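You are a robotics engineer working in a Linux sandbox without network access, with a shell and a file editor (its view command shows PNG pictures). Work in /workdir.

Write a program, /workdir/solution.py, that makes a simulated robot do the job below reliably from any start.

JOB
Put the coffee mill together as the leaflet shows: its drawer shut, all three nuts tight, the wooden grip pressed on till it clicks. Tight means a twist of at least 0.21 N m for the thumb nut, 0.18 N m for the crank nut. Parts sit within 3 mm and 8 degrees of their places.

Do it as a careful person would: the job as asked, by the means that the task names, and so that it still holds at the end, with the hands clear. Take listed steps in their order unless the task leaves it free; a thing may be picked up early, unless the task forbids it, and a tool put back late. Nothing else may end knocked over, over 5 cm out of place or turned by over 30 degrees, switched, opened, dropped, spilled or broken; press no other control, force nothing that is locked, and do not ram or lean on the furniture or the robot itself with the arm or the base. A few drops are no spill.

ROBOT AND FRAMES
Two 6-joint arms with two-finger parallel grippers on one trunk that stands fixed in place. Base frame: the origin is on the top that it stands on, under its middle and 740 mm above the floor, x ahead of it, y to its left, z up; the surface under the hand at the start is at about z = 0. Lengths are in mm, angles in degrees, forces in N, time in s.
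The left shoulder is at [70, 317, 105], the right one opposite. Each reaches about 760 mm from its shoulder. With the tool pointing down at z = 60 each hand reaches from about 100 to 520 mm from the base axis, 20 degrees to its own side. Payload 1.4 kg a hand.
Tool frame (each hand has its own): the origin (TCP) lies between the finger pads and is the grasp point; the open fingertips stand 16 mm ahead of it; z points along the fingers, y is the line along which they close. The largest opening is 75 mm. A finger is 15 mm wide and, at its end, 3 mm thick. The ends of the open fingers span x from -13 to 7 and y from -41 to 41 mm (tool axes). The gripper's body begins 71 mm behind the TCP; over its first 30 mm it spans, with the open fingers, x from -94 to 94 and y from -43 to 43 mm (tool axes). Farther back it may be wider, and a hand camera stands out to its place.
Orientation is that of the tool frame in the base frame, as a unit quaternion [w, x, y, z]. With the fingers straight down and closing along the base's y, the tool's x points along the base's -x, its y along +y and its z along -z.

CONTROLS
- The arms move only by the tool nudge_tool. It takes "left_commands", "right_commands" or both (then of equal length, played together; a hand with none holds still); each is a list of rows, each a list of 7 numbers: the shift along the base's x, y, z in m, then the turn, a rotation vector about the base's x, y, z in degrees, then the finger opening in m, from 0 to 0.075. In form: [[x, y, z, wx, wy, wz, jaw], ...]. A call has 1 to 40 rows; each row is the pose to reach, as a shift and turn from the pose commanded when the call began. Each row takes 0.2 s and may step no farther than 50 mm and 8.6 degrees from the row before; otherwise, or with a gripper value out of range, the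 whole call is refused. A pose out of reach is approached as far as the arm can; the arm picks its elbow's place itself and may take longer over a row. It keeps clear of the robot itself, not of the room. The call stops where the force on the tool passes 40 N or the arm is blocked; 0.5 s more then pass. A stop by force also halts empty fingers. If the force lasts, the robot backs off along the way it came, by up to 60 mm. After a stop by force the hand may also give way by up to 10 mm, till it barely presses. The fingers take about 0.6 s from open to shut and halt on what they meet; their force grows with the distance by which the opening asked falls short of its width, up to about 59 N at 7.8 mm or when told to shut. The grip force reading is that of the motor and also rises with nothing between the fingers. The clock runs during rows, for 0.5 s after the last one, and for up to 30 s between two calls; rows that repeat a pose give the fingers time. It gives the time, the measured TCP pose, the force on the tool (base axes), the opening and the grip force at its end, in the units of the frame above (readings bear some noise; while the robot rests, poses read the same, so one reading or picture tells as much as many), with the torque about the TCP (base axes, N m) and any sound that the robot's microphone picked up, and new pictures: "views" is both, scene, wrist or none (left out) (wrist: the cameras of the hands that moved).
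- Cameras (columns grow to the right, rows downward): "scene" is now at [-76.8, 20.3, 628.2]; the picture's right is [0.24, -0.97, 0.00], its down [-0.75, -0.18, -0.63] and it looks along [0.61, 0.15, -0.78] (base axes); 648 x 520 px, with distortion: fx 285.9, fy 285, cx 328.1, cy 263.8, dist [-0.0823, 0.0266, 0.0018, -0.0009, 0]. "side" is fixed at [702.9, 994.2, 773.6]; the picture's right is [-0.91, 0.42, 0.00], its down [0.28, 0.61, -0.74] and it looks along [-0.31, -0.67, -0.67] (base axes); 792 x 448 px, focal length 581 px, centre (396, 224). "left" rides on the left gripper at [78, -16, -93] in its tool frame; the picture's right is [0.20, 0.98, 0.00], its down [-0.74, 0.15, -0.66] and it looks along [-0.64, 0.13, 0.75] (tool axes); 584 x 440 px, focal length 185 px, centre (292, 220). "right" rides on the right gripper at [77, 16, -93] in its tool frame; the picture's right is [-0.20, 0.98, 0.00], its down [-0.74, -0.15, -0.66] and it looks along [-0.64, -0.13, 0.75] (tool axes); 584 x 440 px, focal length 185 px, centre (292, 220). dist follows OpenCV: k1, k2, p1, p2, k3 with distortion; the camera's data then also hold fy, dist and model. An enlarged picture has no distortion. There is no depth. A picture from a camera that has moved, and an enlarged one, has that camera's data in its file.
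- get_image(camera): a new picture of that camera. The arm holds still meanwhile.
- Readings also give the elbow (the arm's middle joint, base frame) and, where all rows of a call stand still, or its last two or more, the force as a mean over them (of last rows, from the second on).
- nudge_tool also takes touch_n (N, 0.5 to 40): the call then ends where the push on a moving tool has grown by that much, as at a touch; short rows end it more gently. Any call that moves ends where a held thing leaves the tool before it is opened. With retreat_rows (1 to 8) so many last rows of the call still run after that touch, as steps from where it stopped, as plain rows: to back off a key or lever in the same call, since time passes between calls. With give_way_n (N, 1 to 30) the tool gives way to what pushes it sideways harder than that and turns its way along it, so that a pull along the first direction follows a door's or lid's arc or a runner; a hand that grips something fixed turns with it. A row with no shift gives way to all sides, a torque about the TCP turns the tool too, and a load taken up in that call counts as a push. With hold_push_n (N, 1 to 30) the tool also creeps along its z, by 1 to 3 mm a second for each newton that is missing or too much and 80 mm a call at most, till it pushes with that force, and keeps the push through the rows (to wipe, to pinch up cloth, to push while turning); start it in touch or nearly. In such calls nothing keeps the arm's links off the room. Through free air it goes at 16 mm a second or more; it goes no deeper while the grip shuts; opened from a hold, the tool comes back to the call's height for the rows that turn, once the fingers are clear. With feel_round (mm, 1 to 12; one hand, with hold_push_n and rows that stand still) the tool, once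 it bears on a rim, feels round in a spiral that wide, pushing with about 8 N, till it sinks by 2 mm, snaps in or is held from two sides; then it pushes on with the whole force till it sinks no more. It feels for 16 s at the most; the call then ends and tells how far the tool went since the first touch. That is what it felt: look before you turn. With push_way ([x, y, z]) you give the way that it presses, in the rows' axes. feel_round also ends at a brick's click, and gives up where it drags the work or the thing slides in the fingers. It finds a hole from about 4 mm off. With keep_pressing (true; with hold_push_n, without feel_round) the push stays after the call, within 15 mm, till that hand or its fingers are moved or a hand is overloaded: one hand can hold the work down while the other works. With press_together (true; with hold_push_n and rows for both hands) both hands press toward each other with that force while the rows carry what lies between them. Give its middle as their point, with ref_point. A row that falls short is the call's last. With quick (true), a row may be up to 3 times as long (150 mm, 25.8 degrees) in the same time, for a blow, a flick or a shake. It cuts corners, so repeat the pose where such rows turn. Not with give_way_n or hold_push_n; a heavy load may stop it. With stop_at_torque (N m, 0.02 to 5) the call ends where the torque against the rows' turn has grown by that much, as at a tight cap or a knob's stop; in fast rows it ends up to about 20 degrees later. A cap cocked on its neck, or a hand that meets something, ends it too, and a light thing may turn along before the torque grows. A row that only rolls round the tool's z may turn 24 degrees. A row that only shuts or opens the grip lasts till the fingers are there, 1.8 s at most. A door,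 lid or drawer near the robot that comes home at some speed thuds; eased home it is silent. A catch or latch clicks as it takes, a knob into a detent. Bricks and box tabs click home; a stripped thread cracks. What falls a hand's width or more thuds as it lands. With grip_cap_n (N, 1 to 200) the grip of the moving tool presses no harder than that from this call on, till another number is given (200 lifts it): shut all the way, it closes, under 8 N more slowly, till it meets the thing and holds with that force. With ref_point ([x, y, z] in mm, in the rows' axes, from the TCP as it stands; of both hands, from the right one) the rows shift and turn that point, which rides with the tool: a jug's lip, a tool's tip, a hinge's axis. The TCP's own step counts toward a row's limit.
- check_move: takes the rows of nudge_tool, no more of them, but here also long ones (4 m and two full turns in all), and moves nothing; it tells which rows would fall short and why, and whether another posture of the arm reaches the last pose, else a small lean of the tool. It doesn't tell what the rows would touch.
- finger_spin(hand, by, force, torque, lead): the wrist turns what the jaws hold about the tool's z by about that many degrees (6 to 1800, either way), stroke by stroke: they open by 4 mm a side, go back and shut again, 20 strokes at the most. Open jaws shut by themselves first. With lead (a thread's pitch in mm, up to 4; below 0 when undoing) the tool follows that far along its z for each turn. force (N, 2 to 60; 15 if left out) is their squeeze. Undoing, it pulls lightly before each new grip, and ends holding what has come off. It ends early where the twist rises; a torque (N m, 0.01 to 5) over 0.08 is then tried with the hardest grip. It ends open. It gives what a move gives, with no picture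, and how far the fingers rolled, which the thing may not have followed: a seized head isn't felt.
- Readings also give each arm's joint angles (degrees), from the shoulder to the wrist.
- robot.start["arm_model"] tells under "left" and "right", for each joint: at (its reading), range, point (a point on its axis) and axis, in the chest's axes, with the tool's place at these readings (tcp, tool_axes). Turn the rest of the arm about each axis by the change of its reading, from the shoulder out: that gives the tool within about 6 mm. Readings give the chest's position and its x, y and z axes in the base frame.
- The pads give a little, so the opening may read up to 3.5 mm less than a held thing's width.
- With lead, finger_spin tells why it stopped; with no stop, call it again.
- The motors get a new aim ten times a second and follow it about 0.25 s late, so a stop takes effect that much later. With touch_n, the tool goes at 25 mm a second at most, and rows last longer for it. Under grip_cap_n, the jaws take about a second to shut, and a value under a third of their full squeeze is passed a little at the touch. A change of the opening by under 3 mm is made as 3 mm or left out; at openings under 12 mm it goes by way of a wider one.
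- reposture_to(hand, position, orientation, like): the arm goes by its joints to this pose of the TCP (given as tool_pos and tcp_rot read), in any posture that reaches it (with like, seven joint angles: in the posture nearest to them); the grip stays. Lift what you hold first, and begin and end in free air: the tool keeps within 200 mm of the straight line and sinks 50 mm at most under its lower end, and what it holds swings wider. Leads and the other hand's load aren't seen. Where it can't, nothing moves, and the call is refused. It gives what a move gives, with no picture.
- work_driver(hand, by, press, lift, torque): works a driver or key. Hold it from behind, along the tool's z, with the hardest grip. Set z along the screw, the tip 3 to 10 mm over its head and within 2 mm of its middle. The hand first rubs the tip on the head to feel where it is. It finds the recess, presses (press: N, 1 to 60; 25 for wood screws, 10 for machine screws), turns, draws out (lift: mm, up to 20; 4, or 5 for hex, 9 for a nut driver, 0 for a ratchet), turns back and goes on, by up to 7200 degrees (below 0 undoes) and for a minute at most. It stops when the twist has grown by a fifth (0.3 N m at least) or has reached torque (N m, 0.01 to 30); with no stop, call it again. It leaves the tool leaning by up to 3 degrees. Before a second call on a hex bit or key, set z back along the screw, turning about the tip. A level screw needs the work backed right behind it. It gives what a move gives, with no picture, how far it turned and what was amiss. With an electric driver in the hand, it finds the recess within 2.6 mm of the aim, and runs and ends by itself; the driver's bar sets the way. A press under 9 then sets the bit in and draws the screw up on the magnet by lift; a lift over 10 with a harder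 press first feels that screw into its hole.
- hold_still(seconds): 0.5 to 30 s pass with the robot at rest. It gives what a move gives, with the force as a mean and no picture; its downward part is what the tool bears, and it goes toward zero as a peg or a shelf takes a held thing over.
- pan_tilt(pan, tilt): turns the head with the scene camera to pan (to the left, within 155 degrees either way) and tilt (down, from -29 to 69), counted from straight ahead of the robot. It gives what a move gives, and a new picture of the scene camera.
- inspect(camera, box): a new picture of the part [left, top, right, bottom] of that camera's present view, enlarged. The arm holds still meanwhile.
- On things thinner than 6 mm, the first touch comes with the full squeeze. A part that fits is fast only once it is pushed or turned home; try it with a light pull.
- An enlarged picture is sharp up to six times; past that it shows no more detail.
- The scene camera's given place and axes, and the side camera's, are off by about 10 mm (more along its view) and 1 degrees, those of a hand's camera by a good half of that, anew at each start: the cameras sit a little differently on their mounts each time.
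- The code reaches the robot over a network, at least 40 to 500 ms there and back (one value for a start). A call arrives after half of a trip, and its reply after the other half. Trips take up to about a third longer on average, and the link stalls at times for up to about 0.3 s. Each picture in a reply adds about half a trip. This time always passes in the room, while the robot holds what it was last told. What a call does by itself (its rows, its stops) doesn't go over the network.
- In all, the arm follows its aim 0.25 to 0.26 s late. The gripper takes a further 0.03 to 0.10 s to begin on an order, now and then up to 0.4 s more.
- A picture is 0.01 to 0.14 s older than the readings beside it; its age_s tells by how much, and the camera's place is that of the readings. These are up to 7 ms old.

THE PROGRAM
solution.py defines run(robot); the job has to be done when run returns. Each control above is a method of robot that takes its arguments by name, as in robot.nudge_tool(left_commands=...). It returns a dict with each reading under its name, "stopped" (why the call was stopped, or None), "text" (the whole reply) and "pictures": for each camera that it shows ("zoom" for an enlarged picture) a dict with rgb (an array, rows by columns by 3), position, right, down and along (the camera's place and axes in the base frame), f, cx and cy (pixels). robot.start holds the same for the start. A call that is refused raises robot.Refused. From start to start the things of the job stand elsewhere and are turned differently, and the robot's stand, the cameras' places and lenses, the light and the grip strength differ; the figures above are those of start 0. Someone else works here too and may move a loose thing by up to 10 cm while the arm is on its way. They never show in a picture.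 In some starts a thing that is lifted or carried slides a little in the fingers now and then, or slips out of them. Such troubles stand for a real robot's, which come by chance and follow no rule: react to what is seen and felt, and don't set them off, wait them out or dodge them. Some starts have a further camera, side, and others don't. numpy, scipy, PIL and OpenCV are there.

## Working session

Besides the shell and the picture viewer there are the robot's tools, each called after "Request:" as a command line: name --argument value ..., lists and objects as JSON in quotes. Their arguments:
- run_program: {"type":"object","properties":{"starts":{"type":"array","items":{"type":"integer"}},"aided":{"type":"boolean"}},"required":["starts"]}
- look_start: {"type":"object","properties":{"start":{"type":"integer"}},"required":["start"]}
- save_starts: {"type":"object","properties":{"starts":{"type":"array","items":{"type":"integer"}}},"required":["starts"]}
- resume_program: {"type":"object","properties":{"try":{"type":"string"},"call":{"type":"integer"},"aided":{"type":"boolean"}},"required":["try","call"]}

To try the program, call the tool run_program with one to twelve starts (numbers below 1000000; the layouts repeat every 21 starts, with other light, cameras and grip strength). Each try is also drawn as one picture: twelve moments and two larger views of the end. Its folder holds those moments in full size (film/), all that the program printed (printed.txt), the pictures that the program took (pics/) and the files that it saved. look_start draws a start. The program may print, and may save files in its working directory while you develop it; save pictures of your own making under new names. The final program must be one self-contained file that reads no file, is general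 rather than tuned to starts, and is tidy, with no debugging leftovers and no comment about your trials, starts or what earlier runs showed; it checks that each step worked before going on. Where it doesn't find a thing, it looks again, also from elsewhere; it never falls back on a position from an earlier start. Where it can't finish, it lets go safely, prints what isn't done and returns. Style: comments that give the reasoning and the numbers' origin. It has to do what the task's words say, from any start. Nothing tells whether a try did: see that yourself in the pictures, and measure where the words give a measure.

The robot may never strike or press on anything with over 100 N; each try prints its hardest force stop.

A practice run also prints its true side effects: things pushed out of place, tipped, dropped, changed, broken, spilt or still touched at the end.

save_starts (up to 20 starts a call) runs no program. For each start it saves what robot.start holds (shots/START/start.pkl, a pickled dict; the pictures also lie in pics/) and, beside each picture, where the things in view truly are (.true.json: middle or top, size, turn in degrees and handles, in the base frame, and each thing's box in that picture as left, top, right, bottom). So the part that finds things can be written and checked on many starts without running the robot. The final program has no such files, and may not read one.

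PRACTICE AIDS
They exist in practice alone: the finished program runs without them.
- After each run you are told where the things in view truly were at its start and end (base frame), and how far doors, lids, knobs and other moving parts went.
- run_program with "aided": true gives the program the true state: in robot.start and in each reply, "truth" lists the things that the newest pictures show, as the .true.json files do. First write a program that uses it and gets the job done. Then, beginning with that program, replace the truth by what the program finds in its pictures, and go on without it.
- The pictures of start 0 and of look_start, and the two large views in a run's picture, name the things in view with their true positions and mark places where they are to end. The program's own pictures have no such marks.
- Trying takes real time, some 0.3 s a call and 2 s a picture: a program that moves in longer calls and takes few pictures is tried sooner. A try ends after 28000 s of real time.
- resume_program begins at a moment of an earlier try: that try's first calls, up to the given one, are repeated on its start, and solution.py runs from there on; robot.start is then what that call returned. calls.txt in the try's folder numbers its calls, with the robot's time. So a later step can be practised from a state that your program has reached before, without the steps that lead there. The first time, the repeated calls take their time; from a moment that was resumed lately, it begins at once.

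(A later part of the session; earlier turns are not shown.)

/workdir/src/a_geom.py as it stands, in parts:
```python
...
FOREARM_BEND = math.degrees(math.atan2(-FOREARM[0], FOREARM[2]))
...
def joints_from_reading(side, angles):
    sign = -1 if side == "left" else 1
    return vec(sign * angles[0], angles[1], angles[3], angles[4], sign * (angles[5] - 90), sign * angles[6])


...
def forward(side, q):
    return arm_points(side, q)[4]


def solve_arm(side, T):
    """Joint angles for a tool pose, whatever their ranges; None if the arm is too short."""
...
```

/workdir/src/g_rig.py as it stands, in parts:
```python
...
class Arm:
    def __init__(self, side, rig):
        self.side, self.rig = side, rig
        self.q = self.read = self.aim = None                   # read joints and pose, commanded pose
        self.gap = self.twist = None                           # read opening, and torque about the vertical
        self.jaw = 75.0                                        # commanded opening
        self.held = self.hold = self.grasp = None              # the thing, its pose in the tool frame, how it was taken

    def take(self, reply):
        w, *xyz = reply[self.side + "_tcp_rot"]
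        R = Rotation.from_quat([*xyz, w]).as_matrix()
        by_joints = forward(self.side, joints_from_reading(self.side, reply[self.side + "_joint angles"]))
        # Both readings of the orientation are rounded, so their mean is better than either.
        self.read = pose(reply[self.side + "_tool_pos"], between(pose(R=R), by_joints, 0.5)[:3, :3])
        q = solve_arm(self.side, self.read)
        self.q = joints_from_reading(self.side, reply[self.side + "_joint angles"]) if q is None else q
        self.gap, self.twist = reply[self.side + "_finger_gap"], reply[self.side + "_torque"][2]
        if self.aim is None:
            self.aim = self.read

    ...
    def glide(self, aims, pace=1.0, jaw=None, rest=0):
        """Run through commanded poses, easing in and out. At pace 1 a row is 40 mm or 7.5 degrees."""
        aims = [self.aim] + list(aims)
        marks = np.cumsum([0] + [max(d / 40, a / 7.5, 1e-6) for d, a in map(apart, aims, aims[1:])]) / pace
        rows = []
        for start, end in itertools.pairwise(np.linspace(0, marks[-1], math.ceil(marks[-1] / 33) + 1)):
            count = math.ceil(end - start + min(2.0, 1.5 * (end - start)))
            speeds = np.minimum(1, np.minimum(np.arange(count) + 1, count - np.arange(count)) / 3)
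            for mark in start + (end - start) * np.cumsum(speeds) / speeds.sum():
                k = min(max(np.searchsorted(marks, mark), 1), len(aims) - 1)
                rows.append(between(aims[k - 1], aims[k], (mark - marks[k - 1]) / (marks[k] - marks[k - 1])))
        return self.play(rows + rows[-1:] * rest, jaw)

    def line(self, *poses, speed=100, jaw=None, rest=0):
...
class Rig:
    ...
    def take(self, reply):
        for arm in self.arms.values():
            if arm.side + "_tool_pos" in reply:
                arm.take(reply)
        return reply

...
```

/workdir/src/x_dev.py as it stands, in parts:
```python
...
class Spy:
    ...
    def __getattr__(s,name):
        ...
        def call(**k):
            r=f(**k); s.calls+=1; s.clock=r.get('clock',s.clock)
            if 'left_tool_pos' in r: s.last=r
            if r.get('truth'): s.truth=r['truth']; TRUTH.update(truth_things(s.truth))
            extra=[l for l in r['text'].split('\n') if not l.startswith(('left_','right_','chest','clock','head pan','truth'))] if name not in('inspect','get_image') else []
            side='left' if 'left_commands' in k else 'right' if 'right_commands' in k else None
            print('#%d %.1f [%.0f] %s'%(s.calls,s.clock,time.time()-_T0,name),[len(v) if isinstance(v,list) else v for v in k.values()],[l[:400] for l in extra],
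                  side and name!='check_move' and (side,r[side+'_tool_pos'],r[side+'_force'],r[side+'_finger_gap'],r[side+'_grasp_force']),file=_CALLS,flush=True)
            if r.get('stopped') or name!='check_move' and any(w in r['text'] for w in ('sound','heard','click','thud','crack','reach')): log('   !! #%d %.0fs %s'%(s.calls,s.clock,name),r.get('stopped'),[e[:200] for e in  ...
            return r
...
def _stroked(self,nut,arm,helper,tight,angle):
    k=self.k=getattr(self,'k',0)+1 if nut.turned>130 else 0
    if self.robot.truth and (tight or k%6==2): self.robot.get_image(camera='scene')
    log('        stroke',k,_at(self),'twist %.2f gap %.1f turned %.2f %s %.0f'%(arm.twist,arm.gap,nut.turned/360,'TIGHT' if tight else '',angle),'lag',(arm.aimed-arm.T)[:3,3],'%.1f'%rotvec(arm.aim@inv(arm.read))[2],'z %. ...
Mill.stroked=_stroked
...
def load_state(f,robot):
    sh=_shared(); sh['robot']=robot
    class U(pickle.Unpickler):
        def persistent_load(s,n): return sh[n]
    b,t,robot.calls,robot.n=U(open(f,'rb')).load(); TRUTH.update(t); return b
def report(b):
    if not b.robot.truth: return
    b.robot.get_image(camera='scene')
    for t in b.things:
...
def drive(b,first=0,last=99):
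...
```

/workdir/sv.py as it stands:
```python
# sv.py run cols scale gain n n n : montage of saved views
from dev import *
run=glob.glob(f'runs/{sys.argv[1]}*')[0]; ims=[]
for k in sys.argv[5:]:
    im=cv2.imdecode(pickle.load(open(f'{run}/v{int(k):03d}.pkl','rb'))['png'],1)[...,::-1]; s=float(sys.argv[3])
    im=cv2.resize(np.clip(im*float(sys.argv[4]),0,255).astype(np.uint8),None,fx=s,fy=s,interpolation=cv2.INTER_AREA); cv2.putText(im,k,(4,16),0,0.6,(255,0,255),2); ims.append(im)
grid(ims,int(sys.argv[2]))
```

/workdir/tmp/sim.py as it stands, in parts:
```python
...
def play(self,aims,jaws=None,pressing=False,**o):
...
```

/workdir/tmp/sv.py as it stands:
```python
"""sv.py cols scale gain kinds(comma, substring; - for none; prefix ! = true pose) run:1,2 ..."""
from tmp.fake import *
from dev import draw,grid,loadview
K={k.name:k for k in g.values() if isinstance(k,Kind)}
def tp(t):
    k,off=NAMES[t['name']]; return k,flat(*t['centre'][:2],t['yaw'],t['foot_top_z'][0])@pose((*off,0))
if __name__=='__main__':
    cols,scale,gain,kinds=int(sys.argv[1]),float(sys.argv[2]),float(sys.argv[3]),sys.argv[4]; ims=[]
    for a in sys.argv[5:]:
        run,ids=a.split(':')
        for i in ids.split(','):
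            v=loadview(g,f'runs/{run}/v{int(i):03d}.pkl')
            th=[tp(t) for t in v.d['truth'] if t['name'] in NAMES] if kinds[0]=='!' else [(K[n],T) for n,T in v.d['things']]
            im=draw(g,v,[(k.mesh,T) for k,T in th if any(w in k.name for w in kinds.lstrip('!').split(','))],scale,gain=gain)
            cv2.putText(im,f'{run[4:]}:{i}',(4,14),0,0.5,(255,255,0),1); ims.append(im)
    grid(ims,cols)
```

```bash
cd /workdir && ls runs/034_start48/film; ./py tmp/sv.py 3 0.66 1.2 case,spindle,leaf 034_start48:80,81,82,83,84,85; sed -n 130,182p src/a_geom.py; sed -n 120,200p src/f_room.py
```

```text
00_0s.png
01_17s.png
02_46s.png
03_63s.png
04_87s.png
05_110s.png
06_147s.png
07_174s.png
08_219s.png
09_271s.png
10_338s.png
11_380s.png
HAND = vec(44, 0, 166.3)            # the TCP, from where the wrist's yaw and roll axes cross
FOREARM_LENGTH = norm(FOREARM)
FOREARM_BEND = math.degrees(math.atan2(-FOREARM[0], FOREARM[2]))
# The elbow is straight at FOREARM_BEND; it is kept 10 degrees short of that, where the arm
# could no longer follow a row outward. The rest stay 4 degrees inside their stops.
JOINT_LOW = vec(-144, -84, FOREARM_BEND + 10, -84, -80, -114)
JOINT_HIGH = vec(144, 114, 171, 85, 80, 114)


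def joints_from_reading(side, angles):
    sign = -1 if side == "left" else 1
    return vec(sign * angles[0], angles[1], angles[3], angles[4], sign * (angles[5] - 90), sign * angles[6])


def arm_points(side, q):
    """Shoulder, elbow, wrist, the wrist's crossing point, and the tool's pose."""
    R = rz(q[0])
    shoulder = ARM_FOOT[side] + R[:, 0] * SHOULDER_OUT
    elbow = shoulder + R @ ry(q[1])[:, 2] * UPPER_ARM
    wrist = elbow + R @ ry(q[1] + q[2]) @ FOREARM
    R = R @ ry(q[1] + q[2] + q[3])
    cross = wrist + R[:, 2] * WRIST
    R = R @ rx(q[4]) @ rz(q[5])
    return shoulder, elbow, wrist, cross, pose(cross + R @ HAND, R)


def forward(side, q):
    return arm_points(side, q)[4]


def solve_arm(side, T):
    """Joint angles for a tool pose, whatever their ranges; None if the arm is too short."""
    d = T[:3, 3] - T[:3, :3] @ HAND - ARM_FOOT[side]
    azimuth = heading(d)
    M = rz(-azimuth) @ T[:3, :3]
    yaw = math.asin(max(-1.0, min(1.0, -M[1, 2])))
    pitch = math.atan2(M[0, 2], M[2, 2]) % (2 * math.pi)
    roll = math.atan2(M[1, 0], M[1, 1])
    out = math.hypot(d[0], d[1]) - SHOULDER_OUT - WRIST * math.sin(pitch)
    up = d[2] - WRIST * math.cos(pitch)
    cosine = (out ** 2 + up ** 2 - UPPER_ARM ** 2 - FOREARM_LENGTH ** 2) / (2 * UPPER_ARM * FOREARM_LENGTH)
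    if abs(cosine) > 1:
        return None
    bend = math.acos(cosine)
    shoulder = math.atan2(out, up) - math.atan2(FOREARM_LENGTH * math.sin(bend), UPPER_ARM + FOREARM_LENGTH * cosine)
    shoulder, elbow = math.degrees(shoulder), math.degrees(bend) + FOREARM_BEND
    return vec(azimuth, shoulder, elbow, math.degrees(pitch) - shoulder - elbow, math.degrees(yaw), math.degrees(roll))


def slack(side, T):
    """Degrees that the tightest joint has left at this tool pose; below 0 it is out of reach."""
    q = solve_arm(side, T)
    return -99.0 if q is None else float(min((q - JOINT_LOW).min(), (JOINT_HIGH - q).min()))
        return max(55 - gaps_to(self.robot, balls[5::2]).min(), 0)

    def at_joints(self, q, gap, load=None):
        return float(self.gaps(q, self.balls(q, gap, load)).min())

    def at(self, T, gap, load=None):
        """The clearance at a tool pose; -99 if it is out of reach."""
        q = solve_arm(self.side, T)
        return -99.0 if q is None or (q < JOINT_LOW).any() or (q > JOINT_HIGH).any() else self.at_joints(q, gap, load)

    def free_run(self, a, b, gap, load, margin):
        """Whether the straight run between two sets of joint angles keeps the margin."""
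        # The most that any point of the arm moves, in mm for each degree of each joint.
        travel = float(np.abs(b - a) @ vec(11, 11, 8, 5, 3.5, 2.2))
        done = 0.0
        while done < travel:
            clear = self.at_joints(a + (b - a) * done / travel, gap, load)
            if clear < margin:
                return False
            done += max(6.0, min(clear, 60) - margin / 2)
        return True

    def path(self, a, b, gap, load=None, margin=18):
        """Joint angles to pass through from a to b, or None. Grows a tree from each end."""
        # The ends may lie close to things, so each first rises to where the margin holds.
        ends = [self.way_out(q, gap, load, margin) for q in (a, b)]
        margin = min(margin, *(self.at_joints(end[-1], gap, load) - 1 for end in ends))
        if margin < 2:
            return None

        def free(p, q):
            return self.free_run(p, q, gap, load, margin)

        dice = np.random.default_rng(0)
        trees = [[[end[-1]]] for end in ends]
        way = [ends[0][-1], ends[1][-1]] if free(ends[0][-1], ends[1][-1]) else None
        for attempt in range(600):
            if way:
                break
            # Halfway and higher is tried first; later the guesses stray ever farther.
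            guess = a + (b - a) * dice.uniform(-0.1, 1.1, 6) + dice.normal(0, min(8 + attempt, 40), 6) - vec(0, 20, 5, 15, 0, 0) * dice.uniform(0, 1.5)
            guess = np.clip(guess, JOINT_LOW, JOINT_HIGH)
            if self.at_joints(guess, gap, load) < margin:
                continue
            grown = []
            for tree in trees:
                branch = min(tree, key=lambda branch: norm(branch[-1] - guess))
                if free(branch[-1], guess):
                    tree.append(branch + [guess])
                    grown.append(tree[-1])
            if len(grown) == 2:
                way = grown[0] + grown[1][-2::-1]
        if way is None:
            return None
        short = [way[0]]
        while len(way) > 1:
            way = way[next(k for k in range(len(way) - 1, 0, -1) if k == 1 or free(way[0], way[k])):]
            short.append(way[0])
        return ends[0][:-1] + short + ends[1][-2::-1]

    def way_out(self, q, gap, load, margin):
        """Short steps from q, each to more clearance, till the margin holds."""
        way, clear = [q], self.at_joints(q, gap, load)
        while clear < margin + 2 and len(way) < 12:
            T = forward(self.side, way[-1])
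            inward = unit((ARM_FOOT[self.side] - T[:3, 3]) * (1, 1, 0))
            steps = [shifted(T, 8 * unit(d)) for d in (Z, -T[:3, 2], Z + inward, inward, Z - inward, Z + T[:3, 1], Z - T[:3, 1])]
            gained, best = max(((self.at(step, gap, load), step) for step in steps), key=lambda pair: pair[0])
            if gained < clear + 0.3:
                break
            way.append(solve_arm(self.side, best))
            clear = gained
        return way
```

View /workdir/tmp/a.png

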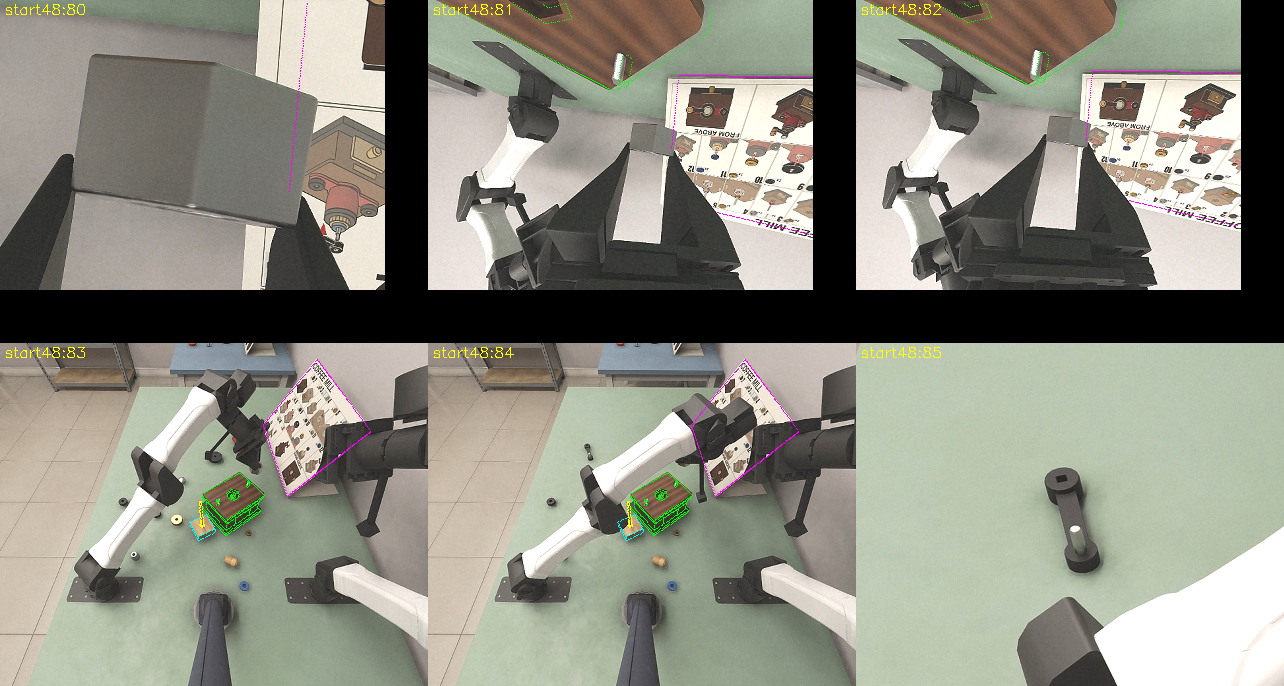

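```bash
cd /workdir && cat > tmp/e18.py <<'E'
from tmp.ed import *
sub('x_dev',"r[side+'_finger_gap'],r[side+'_grasp_force'])","r[side+'_finger_gap'],r[side+'_grasp_force'],r[side+'_joint angles'])")
sub('x_dev',"TRUTH.update(t); return b","TRUTH.update(t)\n    b.__dict__.setdefault('refuted',[])\n    for x in b.things: x.__dict__.setdefault('faint',False)\n    return b")
sub('g_rig','''        by_joints = forward(self.side, joints_from_reading(self.side, reply[self.side + "_joint angles"]))
''','''        joints = joints_from_reading(self.side, reply[self.side + "_joint angles"])
        by_joints, self.buckled = forward(self.side, joints), joints[2] < FOREARM_BEND - 3
''')
sub('g_rig','''        self.q = joints_from_reading(self.side, reply[self.side + "_joint angles"]) if q is None else q
        self.gap, self.twist = reply[self.side + "_finger_gap"], reply[self.side + "_torque"][2]
''','''        self.q, self.gap = joints if q is None else q, reply[self.side + "_finger_gap"]
''')
sub('g_rig','''        self.gap = self.twist = None                           # read opening, and torque about the vertical
''','''        self.gap = self.buckled = None                         # read opening; whether the elbow is bent the wrong way
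''')
sub('x_dev',"%(arm.twist,arm.gap","%(self.robot.last[arm.side+'_torque'][2],arm.gap")
sub('g_rig','''        return self.play(rows + rows[-1:] * rest, jaw)
''','''        if self.q[2] < FOREARM_BEND + 18:
            # From a straight arm the controller may bend the elbow either way, which shows after some 10 mm.
            count = next((k for k, q in enumerate(solve_arm(self.side, T) for T in rows) if q is not None and q[2] > FOREARM_BEND + 22), 0)
            if count:
                self.play(rows[:count], jaw)
                rows = rows[count:]
        self.unbuckle()
        return self.play(rows + rows[-1:] * rest, jaw)

    def unbuckle(self):
        if self.buckled:
            *xyz, w = Rotation.from_matrix(self.read[:3, :3]).as_quat()
            self.rig.take(self.rig.robot.reposture_to(hand=self.side, position=self.read[:3, 3].tolist(), orientation=[float(v) for v in (w, *xyz)],
                                                      like=reading_from_joints(self.side, self.q)))
            self.aim = self.read
''')
sub('a_geom','''def arm_points(side, q):''','''def reading_from_joints(side, q):
    sign = -1 if side == "left" else 1
    return [float(angle) for angle in (sign * q[0], q[1], 0, q[2], q[3], 90 + sign * q[4], sign * q[5])]


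def arm_points(side, q):''')
E
./py tmp/e18.py; grep "state 5" runs/034_start48/log.txt; cat > tmp/r.py <<'E'

def run(robot):
    b=load_state('/workdir/runs/034_start48/state_5.pkl',Spy(robot)); drive(b,5,6)
E
./mk tmp/r.py
```

```text
   state 5 call 199
```

Request:
resume_program --try "034_start48" --call 199 --aided true

```text
start 48: the program ran to its end; ended at 444 s after 103 calls; force stops 0; side effects: none; picture: runs/035_start48/film.png
truly, at the start (base frame, mm): mill case middle [428.0, -22.0, 55.0], turned 177.0 degrees; grounds drawer middle [463.0, 232.0, 22.0], turned 59.0 degrees; outer burr middle [742.0, 110.0, 11.0], turned 2.0 degrees; steel spindle middle [251.0, 39.0, 81.0], turned -151.0 degrees; thrust washer middle [238.0, -110.0, 4.0], turned -134.0 degrees; cone burr middle [154.0, 236.0, 11.0], turned 154.0 degrees; spindle sleeve middle [289.0, -101.0, 14.0], turned 100.0 degrees; red hopper middle [654.0, -111.0, 29.0], turned -157.0 degrees; hopper cover middle [581.0, 1.0, 8.0], turned 88.0 degrees; notched grind ring middle [283.0, 125.0, 6.0], turned -68.0 degrees; lock ring middle [70.0, -84.0, 4.0], turned -102.0 degrees; crank arm middle [614.0, 226.0, 14.0], turned -162.0 degrees; thumb nut middle [435.0, 104.0, 8.0], turned 13.0 degrees; thumb nut middle [307.0, 195.0, 8.0], turned 133.0 degrees; crank nut middle [568.0, 85.0, 10.0], turned 163.0 degrees; wooden crank grip middle [139.0, -51.0, 13.0], turned 65.0 degrees
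truly, at the end (base frame, mm): mill case middle [336.0, -54.0, 55.0], turned 129.0 degrees; grounds drawer middle [349.0, -45.0, 36.0], turned 129.0 degrees; outer burr middle [330.0, -59.0, 92.0], turned -109.0 degrees; steel spindle middle [251.0, 39.0, 81.0], turned -151.0 degrees; thrust washer middle [238.0, -110.0, 4.0], turned -134.0 degrees; cone burr middle [154.0, 236.0, 11.0], turned 154.0 degrees; spindle sleeve middle [377.0, 151.0, 14.0], turned 130.0 degrees; red hopper middle [654.0, -111.0, 29.0], turned -157.0 degrees; hopper cover middle [581.0, 1.0, 8.0], turned 88.0 degrees; notched grind ring middle [283.0, 125.0, 6.0], turned -68.0 degrees; lock ring middle [70.0, -84.0, 4.0], turned -102.0 degrees; crank arm middle [614.0, 226.0, 14.0], turned -162.0 degrees; thumb nut middle [355.0, 319.0, 8.0], turned 44.0 degrees; thumb nut middle [307.0, 195.0, 8.0], turned 133.0 degrees; crank nut middle [455.0, 123.0, 10.0], turned 147.0 degrees; wooden crank grip middle [139.0, -51.0, 13.0], turned 65.0 degrees
Trouble: 'Arm' object has no attribute 'buckled'
```

```bash
cd /workdir && ls runs | tail -20 && wc -l src/*.py && tail -60 runs/035_start48/log.txt
```

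```text
032_start13
032_start28
032_start29
032_start30
032_start31
032_start38
033_start30
034_start43
034_start44
034_start46
034_start47
034_start48
034_start49
034_start50
034_start52
034_start55
034_start57
034_start59
034_start63
035_start48
   187 src/a_geom.py
    94 src/b_mesh.py
   139 src/c_parts.py
   299 src/d_vision.py
   171 src/d_wcolour.py
   133 src/e_bearings.py
   192 src/f_room.py
   183 src/g_rig.py
   247 src/h_bench.py
   338 src/i_survey.py
   134 src/j_grasps.py
   330 src/k_plan.py
   262 src/l_hands.py
   497 src/m_mill.py
    59 src/x_basic.py
   129 src/x_dev.py
  3394 total
    log('  >',name,_at(self),'cpu %.0f'%time.process_time(),_d(a)); return f(self,*a,**k)
                                                                           ~^^^^^^^^^^^^^
  File "solution.py", line 2571, in rake
    T = self.approach(arm, thing, way, 30) @ way.grasp.tool
        ~~~~~~~~~~~~~^^^^^^^^^^^^^^^^^^^^^
  File "solution.py", line 2512, in approach
    self.travel(arm, backed_off(way.goal @ way.grasp.tool, distance), way.grasp.opening)
    ~~~~~~~~~~~^^^^^^^^^^^^^^^^^^^^^^^^^^^^^^^^^^^^^^^^^^^^^^^^^^^^^^^^^^^^^^^^^^^^^^^^^
  File "solution.py", line 1502, in travel
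    arm.follow(path, pace, jaw, rest=1)
    ~~~~~~~~~~^^^^^^^^^^^^^^^^^^^^^^^^^
  File "solution.py", line 1334, in follow
    return self.glide([forward(self.side, self.rig.bearings.reading_for(self.side, q)) for q in dense], pace, jaw, rest)
           ~~~~~~~~~~^^^^^^^^^^^^^^^^^^^^^^^^^^^^^^^^^^^^^^^^^^^^^^^^^^^^^^^^^^^^^^^^^^^^^^^^^^^^^^^^^^^^^^^^^^^^^^^^^^^
  File "solution.py", line 1316, in glide
    self.unbuckle()
    ~~~~~~~~~~~~~^^
  File "solution.py", line 1320, in unbuckle
    if self.buckled:
       ^^^^^^^^^^^^
AttributeError: 'Arm' object has no attribute 'buckled'. Did you mean: 'unbuckle'?

  > rake #203 297s cpu 2 outer burr way(left lean 55 w0 score -10 extra  blk [])
      sight_loose v74 #205 outer burr left => fit(0.71 n562 s2.7 [-0.5 -0.2 -3.2 -0.1  0.1 -3. ]) 
      sight_loose v75 #211 outer burr left => fit(0.69 n561 s1.6 [-7.1  0.5 -1.5 -0.1  0.  -1.5]) 
  > rake #211 313s cpu 3 outer burr way(left lean 46 w0 score -5 extra  blk [])
      sight_loose v76 #213 outer burr left => fit(0.69 n607 s3.8 [ 2.2 -0.7 -4.1 -0.1  0.6  0.7]) 
      sight_loose v77 #220 outer burr left => fit(0.73 n585 s3.2 [-7.   6.5 -3.3  0.1  0.4  0.9]) 
  > clear #220 332s cpu 4 way(left lean 47 w35 score -5 extra  blk ['crank nut']) None 0.0
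  > take_thing #220 332s cpu 5 crank nut way(left lean 28 w27 score 20 extra  blk [])
      sight_loose v78 #222 crank nut left => fit(0.64 n170 s0.7 [-3.  -0.7  0.   0.   0.1  2.4]) 
      sight_held v79 #227 left => fit(0.69 n145 s0.9 [-0.1 -0.  -0.9  0.2  1.6  0.1]) 
  > put_down #227 343s cpu 5 way(left lean 28 w27 score 20 extra  blk [])
      sight_held v80 #229 left => fit(0.69 n151 s0.9 [-0.1 -0.1 -0.3  1.2  0.6  0.1]) 
        sink #231 True [  62.3 -216.3    6.2] -> [  62.2 -215.9    1.2] short 0.7 F [-0.6, -0.7, 1.5]
  > take_thing #233 351s cpu 6 outer burr way(left lean 47 w35 score 15 extra  blk [])
      sight_loose v81 #235 outer burr left => fit(0.62 n544 s2.0 [-1.1  0.8 -2.2  0.1  0.1  0.3]) 
      sight_held v82 #240 left => fit(0.61 n519 s1.6 [-0.2 -0.3  1.   0.2  0.6  0.4]) 
      sight_held v83 #242 left => fit(0.58 n295 s1.8 [ 0.1  0.1 -0.8  4.1 -1.4  1. ]) 
      sight_case v84 #243 left 0.5 => fit(0.60 n270 s3.1 [-0.6  0.6  0.1 -0.1  0.1 -0.6]) 
  > feel_in #243 369s cpu 7 left
        sink #246 False [-0.3 -0.2 92. ] -> [-0.6  2.2 89.7] short 3.6 F [6.8, -1.3, 5.3]
        sink #250 False [-0.6  1.5 93.1] -> [-2.   1.6 89.8] short 3.0 F [2.6, -2.1, 3.2]
        sink #255 False [ 0.7 -1.  93. ] -> [ 0.6 -1.4 89. ] short 2.2 F [2.7, -1.1, 0.4]
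        sink #259 False [ 0.8  0.5 92.6] -> [ 0.6  2.3 89.4] short 2.5 F [4.0, -1.0, 3.7]
        sink #263 False [-1.6  0.5 92.1] -> [-1.2  1.  89.6] short 2.7 F [5.4, -0.3, 5.6]
        sink #266 False [ 1.3 -1.7 93.5] -> [ 0.9 -0.  89.9] short 3.0 F [3.0, -2.2, 3.4]
        sink #270 False [-0.7 -1.9 93. ] -> [-0.8 -0.9 89. ] short 2.1 F [1.8, 1.7, 2.8]
        sink #274 False [-2.   2.6 92.5] -> [-2.4  3.9 89.6] short 2.7 F [2.8, -0.8, 3.9]
        sink #278 False [ 0.7  1.9 92.5] -> [-0.4  4.1 89.6] short 2.7 F [4.0, -0.8, 3.5]
        sink #282 False [ 2.2 -0.4 93.8] -> [ 2.  -0.5 89.7] short 2.8 F [3.5, -1.4, 1.6]
        sink #289 True [ 1.7 -2.5 91.9] -> [ 0.9 -2.  87. ] short 0.1 F [0.1, 0.3, 0.7]
        sink #291 True [ 0.9 -2.  87. ] -> [ 0.8 -2.6 82.7] short -0.2 F [0.0, -0.4, 0.6]
        sink #292 True [ 0.8 -2.6 82.7] -> [ 0.3 -2.3 82.6] short 0.6 F [-3.3, 2.0, -2.1]
      sight_seated v85 #295 outer burr left 1.0 1.0 2.0 1.0 1.0 2.0 => fit(0.65 n401 s1.5 [ 0.8  0.1  0.8 -0.6  0.4 -2.1]) TRUE [-0.1 -0.2 81. ] yaw 122 tilt 0
   state 6 call 296
ALL DONE #296 437s
END drawer TRUE [ -1.2 -57.3  14. ] yaw 0 tilt 0
END outer burr TRUE [-0.1 -0.2 81. ] yaw 122 tilt 0
FINISHED #302 444s rss 133 cpu 7 real 480
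```

```bash
cd /workdir && cat src/g_rig.py
```

```text
# --------------------------------------------------------------------------------------
# The robot. Callers give and get true poses; the calibration turns them into readings.
# --------------------------------------------------------------------------------------

class Trouble(Exception):
    """A step didn't work as planned."""


class Barred(Trouble):
    """The controller wouldn't go where a plan leads; nothing has been tried yet."""


class Arm:
    def __init__(self, side, rig):
        self.side, self.rig = side, rig
        self.q = self.read = self.aim = None                   # read joints and pose, commanded pose
        self.gap = self.buckled = None                         # read opening; whether the elbow is bent the wrong way
        self.jaw = 75.0                                        # commanded opening
        self.held = self.hold = self.grasp = None              # the thing, its pose in the tool frame, how it was taken

    def take(self, reply):
        w, *xyz = reply[self.side + "_tcp_rot"]
        R = Rotation.from_quat([*xyz, w]).as_matrix()
        joints = joints_from_reading(self.side, reply[self.side + "_joint angles"])
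        by_joints, self.buckled = forward(self.side, joints), joints[2] < FOREARM_BEND - 3
        # Both readings of the orientation are rounded, so their mean is better than either.
        self.read = pose(reply[self.side + "_tool_pos"], between(pose(R=R), by_joints, 0.5)[:3, :3])
        q = solve_arm(self.side, self.read)
        self.q, self.gap = joints if q is None else q, reply[self.side + "_finger_gap"]
        if self.aim is None:
            self.aim = self.read

    @property
    def T(self):
        return self.rig.bearings.tool(self.side, self.q)

    @property
    def other(self):
        return self.rig.arms[SIDES[self.side == "left"]]

    @property
    def true_q(self):
        return self.q + self.rig.bearings.bend(self.side, self.q)

    @property
    def aimed(self):
        """The true pose that the present command stands for."""
        q = solve_arm(self.side, self.aim)
        return self.rig.bearings.tool(self.side, self.q if q is None else q)

    def command_for(self, T):
        q = solve_arm(self.side, T)
        if q is None:
            raise Trouble("a pose is out of reach")
        return forward(self.side, self.rig.bearings.reading_for(self.side, q))

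    def rows(self, aims, jaws):
        return {self.side + "_commands": [[float(v) for v in (*(A[:3, 3] - self.aim[:3, 3]) / 1000, *rotvec(A @ inv(self.aim)), np.clip(jaw, 0, 75) / 1000)]
                                          for A, jaw in zip(aims, jaws)]}

    def may_reach(self, T, jaw):
        return "no clear posture" not in self.rig.robot.check_move(**self.rows([self.command_for(T)], [jaw]))["text"]

    def play(self, aims, jaws=None, pressing=False, **options):
        """Send commanded poses as rows, with an opening for each. Only a stop on torque is no trouble."""
        jaws = np.broadcast_to(self.jaw if jaws is None else jaws, len(aims))
        for first in range(0, len(aims), 40):
            part = slice(first, first + 40)
            try:
                reply = self.rig.take(self.rig.robot.nudge_tool(**self.rows(aims[part], jaws[part]), **options))
            except self.rig.robot.Refused as refusal:
                raise Trouble(f"a move was refused: {refusal}") from refusal
            self.aim, self.jaw = aims[part][-1], float(jaws[part][-1])
            distance, angle = apart(self.aim, self.read)
            if reply["stopped"] or "out of reach" in reply["text"] and (distance > 70 or angle > 20 or not pressing and distance > 15):
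                self.aim = self.read
                if "stop_at_torque" in options and re.search("torque|twist", reply["stopped"] or ""):
                    break
                raise Trouble(reply["stopped"] or ("the arm would meet the robot" if "would meet" in reply["text"] else "the arm couldn't follow"))
        return reply

    def glide(self, aims, pace=1.0, jaw=None, rest=0):
        """Run through commanded poses, easing in and out. At pace 1 a row is 40 mm or 7.5 degrees."""
        aims = [self.aim] + list(aims)
        marks = np.cumsum([0] + [max(d / 40, a / 7.5, 1e-6) for d, a in map(apart, aims, aims[1:])]) / pace
        rows = []
        for start, end in itertools.pairwise(np.linspace(0, marks[-1], math.ceil(marks[-1] / 33) + 1)):
            count = math.ceil(end - start + min(2.0, 1.5 * (end - start)))
            speeds = np.minimum(1, np.minimum(np.arange(count) + 1, count - np.arange(count)) / 3)
            for mark in start + (end - start) * np.cumsum(speeds) / speeds.sum():
                k = min(max(np.searchsorted(marks, mark), 1), len(aims) - 1)
                rows.append(between(aims[k - 1], aims[k], (mark - marks[k - 1]) / (marks[k] - marks[k - 1])))
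        if self.q[2] < FOREARM_BEND + 18:
            # From a straight arm the controller may bend the elbow either way, which shows after some 10 mm.
            count = next((k for k, q in enumerate(solve_arm(self.side, T) for T in rows) if q is not None and q[2] > FOREARM_BEND + 22), 0)
            if count:
                self.play(rows[:count], jaw)
                rows = rows[count:]
        self.unbuckle()
        return self.play(rows + rows[-1:] * rest, jaw)

    def unbuckle(self):
        if self.buckled:
            *xyz, w = Rotation.from_matrix(self.read[:3, :3]).as_quat()
            self.rig.take(self.rig.robot.reposture_to(hand=self.side, position=self.read[:3, 3].tolist(), orientation=[float(v) for v in (w, *xyz)],
                                                      like=reading_from_joints(self.side, self.q)))
            self.aim = self.read

    def line(self, *poses, speed=100, jaw=None, rest=0):
        """Straight lines through true poses, at up to `speed` mm/s."""
        return self.glide([self.command_for(T) for T in poses], speed / 200, jaw, rest)

    def follow(self, path, pace=1.0, jaw=None, rest=0):
        """Along a path of true joint angles."""
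        dense = [a + (b - a) * share for a, b in itertools.pairwise(path)
                 for share in np.linspace(0, 1, math.ceil(np.abs(b - a).max() / 4) + 2)[1:]]
        return self.glide([forward(self.side, self.rig.bearings.reading_for(self.side, q)) for q in dense], pace, jaw, rest)

    def trim(self, share=1.0):
        """Rows are relative, so a load's droop is made good by counting from where the hand is."""
        self.aim = between(self.aim, self.read, share)

    def grip(self, jaw, **options):
        return self.play([self.aim] * 2, jaw, **options)


class Rig:
    def __init__(self, robot):
        self.robot = robot
        self.arms = {side: Arm(side, self) for side in SIDES}
        self.take(robot.start)
        self.lenses = dict(robot.start["pictures"])
        self.bearings = Bearings({side: inv(self.arms[side].read) @ camera_pose(self.lenses[side]) for side in SIDES})

    def take(self, reply):
        for arm in self.arms.values():
            if arm.side + "_tool_pos" in reply:
                arm.take(reply)
        return reply

    def turn_head(self, pan, tilt):
        reply = self.take(self.robot.pan_tilt(pan=float(pan), tilt=float(np.clip(tilt, -29, 69))))
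        self.lenses["scene"] = reply["pictures"]["scene"]

    def given(self, name):
        return camera_pose(self.lenses["scene"]) if name == "scene" else self.arms[name].q.copy()

    def box_around(self, name, points):
        """The box of that camera's picture that holds these points, of the picture's own shape."""
        lens = self.lenses[name]
        size = vec(*lens["rgb"].shape[1::-1])
        if points is None:
            return [0, 0, *size]
        local = apply(inv(self.bearings.camera(name, self.given(name))), points)
        rays = np.clip(local[:, :2] / np.maximum(local[:, 2:], 10), -1.7, 1.7)
        k1, k2 = lens.get("dist", (0, 0))[:2]
        squares = (rays ** 2).sum(1, keepdims=True)
        at = rays * (1 + k1 * squares + k2 * squares ** 2) * lens["f"] + (lens["cx"], lens["cy"])
        low, high = np.clip(at.min(0), 0, size), np.clip(at.max(0), 0, size)
        half = size / 2 * np.clip(((high - low) / size).max(), 1 / 6, 1)      # sharp up to six times
        middle = np.clip((low + high) / 2, half, size - half)
        return [*(middle - half), *(middle + half)]

    def look(self, name, points=None, around=0.0):
        """A picture, enlarged to show these points with `around` mm to spare."""
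        if points is not None:
            points = np.atleast_2d(points)
            points = (points[::len(points) // 200 + 1, None] + around * np.vstack([np.eye(3), -np.eye(3)])).reshape(-1, 3)
        box = [float(v) for v in self.box_around(name, points)]
        picture = self.robot.inspect(camera=name, box=box)["pictures"]["zoom"]
        given = camera_pose(picture) if name == "scene" else self.given(name)
        view = View(picture, self.bearings.camera(name, given))
        view.name, view.given = name, given
        if name != "scene":
            view.hiders = [finger_mesh(self.arms[name].gap).at(inv(self.bearings.mount(name)))]
        return view

    def renew(self, view):
        """Bring a view's camera pose up to date with the calibration."""
        view.camera = self.bearings.camera(view.name, view.given)
        return view
```

```bash
cd /workdir && head -30 runs/035_start48/log.txt | cut -c1-200; echo ...; head -24 runs/035_start48/replies.txt | cut -c1-420; grep -n reposture runs/035_start48/calls.txt | head
```

```text
STEP 5 put the outer burr on #199 0s cpu 1 real 301
  > rake #200 0s cpu 2 outer burr way(left lean 55 w0 score -10 extra  blk [])
  TROUBLE #200 0s 'Arm' object has no attribute 'buckled' ['fit', 'put_on', 'fetch', 'shift', 'w', 'rake', 'approach', 'travel', 'follow', 'glide', 'unbuckle']
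CRASH Traceback (most recent call last):
  File "solution.py", line 3144, in insist
    return step(*arguments)
  File "solution.py", line 2819, in fit
    arm = self.arms[self.put_on(kind, find_ways or (lambda: self.fitting_ways(kind, self.bearings.case()))).side]
                    ~~~~~~~~~~~^^^^^^^^^^^^^^^^^^^^^^^^^^^^^^^^^^^^^^^^^^^^^^^^^^^^^^^^^^^^^^^^^^^^^^^^^^^^
  File "solution.py", line 2790, in put_on
    way, fitting = self.fetch(kind, find_ways), FITTINGS[kind]
                   ~~~~~~~~~~^^^^^^^^^^^^^^^^^
  File "solution.py", line 2656, in fetch
    self.shift(thing, good[:6] or ways[:1])
    ~~~~~~~~~~^^^^^^^^^^^^^^^^^^^^^^^^^^^^^
  File "solution.py", line 2604, in shift
    return self.rake(thing, way)
           ~~~~~~~~~^^^^^^^^^^^^
  File "solution.py", line 3280, in w
    log('  >',name,_at(self),'cpu %.0f'%time.process_time(),_d(a)); return f(self,*a,**k)
                                                                           ~^^^^^^^^^^^^^
  File "solution.py", line 2571, in rake
    T = self.approach(arm, thing, way, 30) @ way.grasp.tool
        ~~~~~~~~~~~~~^^^^^^^^^^^^^^^^^^^^^
  File "solution.py", line 2512, in approach
    self.travel(arm, backed_off(way.goal @ way.grasp.tool, distance), way.grasp.opening)
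    ~~~~~~~~~~~^^^^^^^^^^^^^^^^^^^^^^^^^^^^^^^^^^^^^^^^^^^^^^^^^^^^^^^^^^^^^^^^^^^^^^^^^
  File "solution.py", line 1502, in travel
    arm.follow(path, pace, jaw, rest=1)
    ~~~~~~~~~~^^^^^^^^^^^^^^^^^^^^^^^^^
...
#200 0.0 [302] inspect ['scene', 4] [] None
#201 296.0 [304] nudge_tool [1] ["left joints allow a turn about the tool's z of: [130.0, -110.0]"] ('left', [292.3, -76.2, 131.7], [1.0, -1.2, -0.7], 57.2, 0.0, [58.5, 9.5, 0.0, 100.0, 28.8, 92.8, 8.7])
#202 296.8 [305] nudge_tool [1] ["right joints allow a turn about the tool's z of: [130.0, -140.0]"] ('right', [237.8, -260.6, 262.9], [-0.2, 0.6, -1.1], 74.9, 0.1, [9.9, -38.2, 0.0, 103.2, 72.9, 88.3, 4.3])
#203 296.8 [305] inspect ['scene', 4] [] None
#204 304.1 [312] nudge_tool [31] ["left joints allow a turn about the tool's z of: [40.0, -190.0]"] ('left', [718.8, 118.0, 53.0], [-14.0, 5.2, -1.0], 0.0, 44.5, [19.5, 59.1, 0.0, 53.0, 13.9, 91.9, -73.7])
#205 304.1 [313] inspect ['left', 4] [] None
#206 306.7 [315] nudge_tool [7] ["left joints allow a turn about the tool's z of: [40.0, -190.0]"] ('left', [728.2, 115.3, 30.3], [-1.1, -0.5, 0.9], 0.0, 44.3, [18.8, 62.9, 0.0, 51.0, 12.0, 89.1, -76.1])
#207 307.7 [316] nudge_tool [2] ["left joints allow a turn about the tool's z of: [40.0, -190.0]"] ('left', [727.8, 116.3, 27.9], [0.8, 0.0, 1.3], 0.0, 44.3, [18.7, 62.9, 0.0, 51.5, 11.7, 89.0, -76.2])
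#208 309.3 [318] nudge_tool [5] ["left joints allow a turn about the tool's z of: [40.0, -190.0]"] ('left', [729.0, 116.3, 22.2], [-1.1, -0.1, 1.6], 0.0, 44.6, [18.6, 63.5, 0.0, 51.9, 10.3, 89.0, -76.2])
#209 311.9 [321] nudge_tool [10] ["left joints allow a turn about the tool's z of: [40.0, -190.0]"] ('left', [697.1, 124.2, 24.7], [6.5, -2.2, -0.1], 0.0, 45.0, [18.9, 53.5, 0.0, 71.7, -0.6, 89.0, -76.4])
#210 313.4 [323] nudge_tool [5] ["left joints allow a turn about the tool's z of: [40.0, -190.0]"] ('left', [685.3, 128.7, 48.5], [10.0, -3.0, -1.6], 0.0, 44.2, [18.9, 48.8, 0.0, 73.6, 3.5, 89.0, -76.4])
#211 313.4 [323] inspect ['left', 4] [] None
#212 322.1 [330] nudge_tool [36] ["left joints allow a turn about the tool's z of: [40.0, -30.0]"] ('left', [700.0, 134.3, 59.5], [-4.0, 1.6, -0.6], 0.0, 43.9, [9.4, 58.4, 0.0, 48.3, 28.0, 84.4, 79.6])
#213 322.1 [332] inspect ['left', 4] [] None
#214 324.6 [334] nudge_tool [7] ["left joints allow a turn about the tool's z of: [30.0, -30.0]"] ('left', [710.1, 127.3, 35.8], [-5.4, 1.3, -0.4], 0.0, 43.9, [9.9, 63.8, 0.0, 43.0, 28.2, 85.0, 80.2])
#215 325.6 [334] nudge_tool [2] ["left joints allow a turn about the tool's z of: [30.0, -30.0]"] ('left', [709.1, 128.2, 33.8], [14.8, -2.1, 0.7], 0.0, 44.4, [9.9, 63.5, 0.0, 44.1, 27.6, 85.2, 80.4])
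#216 326.6 [335] nudge_tool [2] ["left joints allow a turn about the tool's z of: [30.0, -30.0]"] ('left', [710.1, 129.5, 34.7], [-2.6, 0.4, -1.1], 0.0, 44.5, [9.8, 63.6, 0.0, 43.8, 27.8, 85.1, 80.8])
#217 328.2 [337] nudge_tool [5] ["left joints allow a turn about the tool's z of: [30.0, -30.0]"] ('left', [711.1, 129.5, 29.4], [1.5, -0.9, 1.7], 0.0, 44.0, [9.8, 63.6, 0.0, 45.2, 25.9, 85.1, 80.8])
#218 330.8 [340] nudge_tool [10] ["left joints allow a turn about the tool's z of: [200.0, -30.0]"] ('left', [678.5, 137.8, 31.6], [5.0, 0.2, 1.1], 0.0, 44.6, [9.5, 52.1, 0.0, 67.3, 14.4, 84.9, 80.8])
#219 332.4 [341] nudge_tool [5] ["left joints allow a turn about the tool's z of: [200.0, -30.0]"] ('left', [667.8, 140.6, 55.4], [1.3, -0.5, -2.1], 0.0, 44.3, [9.4, 48.4, 0.0, 67.5, 19.2, 84.9, 80.6])
#220 332.4 [342] inspect ['left', 4] [] None
#221 337.1 [346] nudge_tool [15] ["left joints allow a turn about the tool's z of: [130.0, -110.0]"] ('left', [558.5, 90.5, 59.4], [1.8, 0.0, -0.3], 43.6, 0.1, [22.4, 48.8, 0.0, 51.6, 52.7, 91.6, 10.9])
#222 337.1 [347] inspect ['left', 4] [] None
#223 339.4 [349] nudge_tool [7] ["left joints allow a turn about the tool's z of: [130.0, -110.0]"] ('left', [562.0, 88.0, 22.7], [-0.1, -0.5, 1.5], 43.6, 0.0, [22.6, 50.6, 0.0, 56.8, 46.0, 91.7, 10.6])
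```

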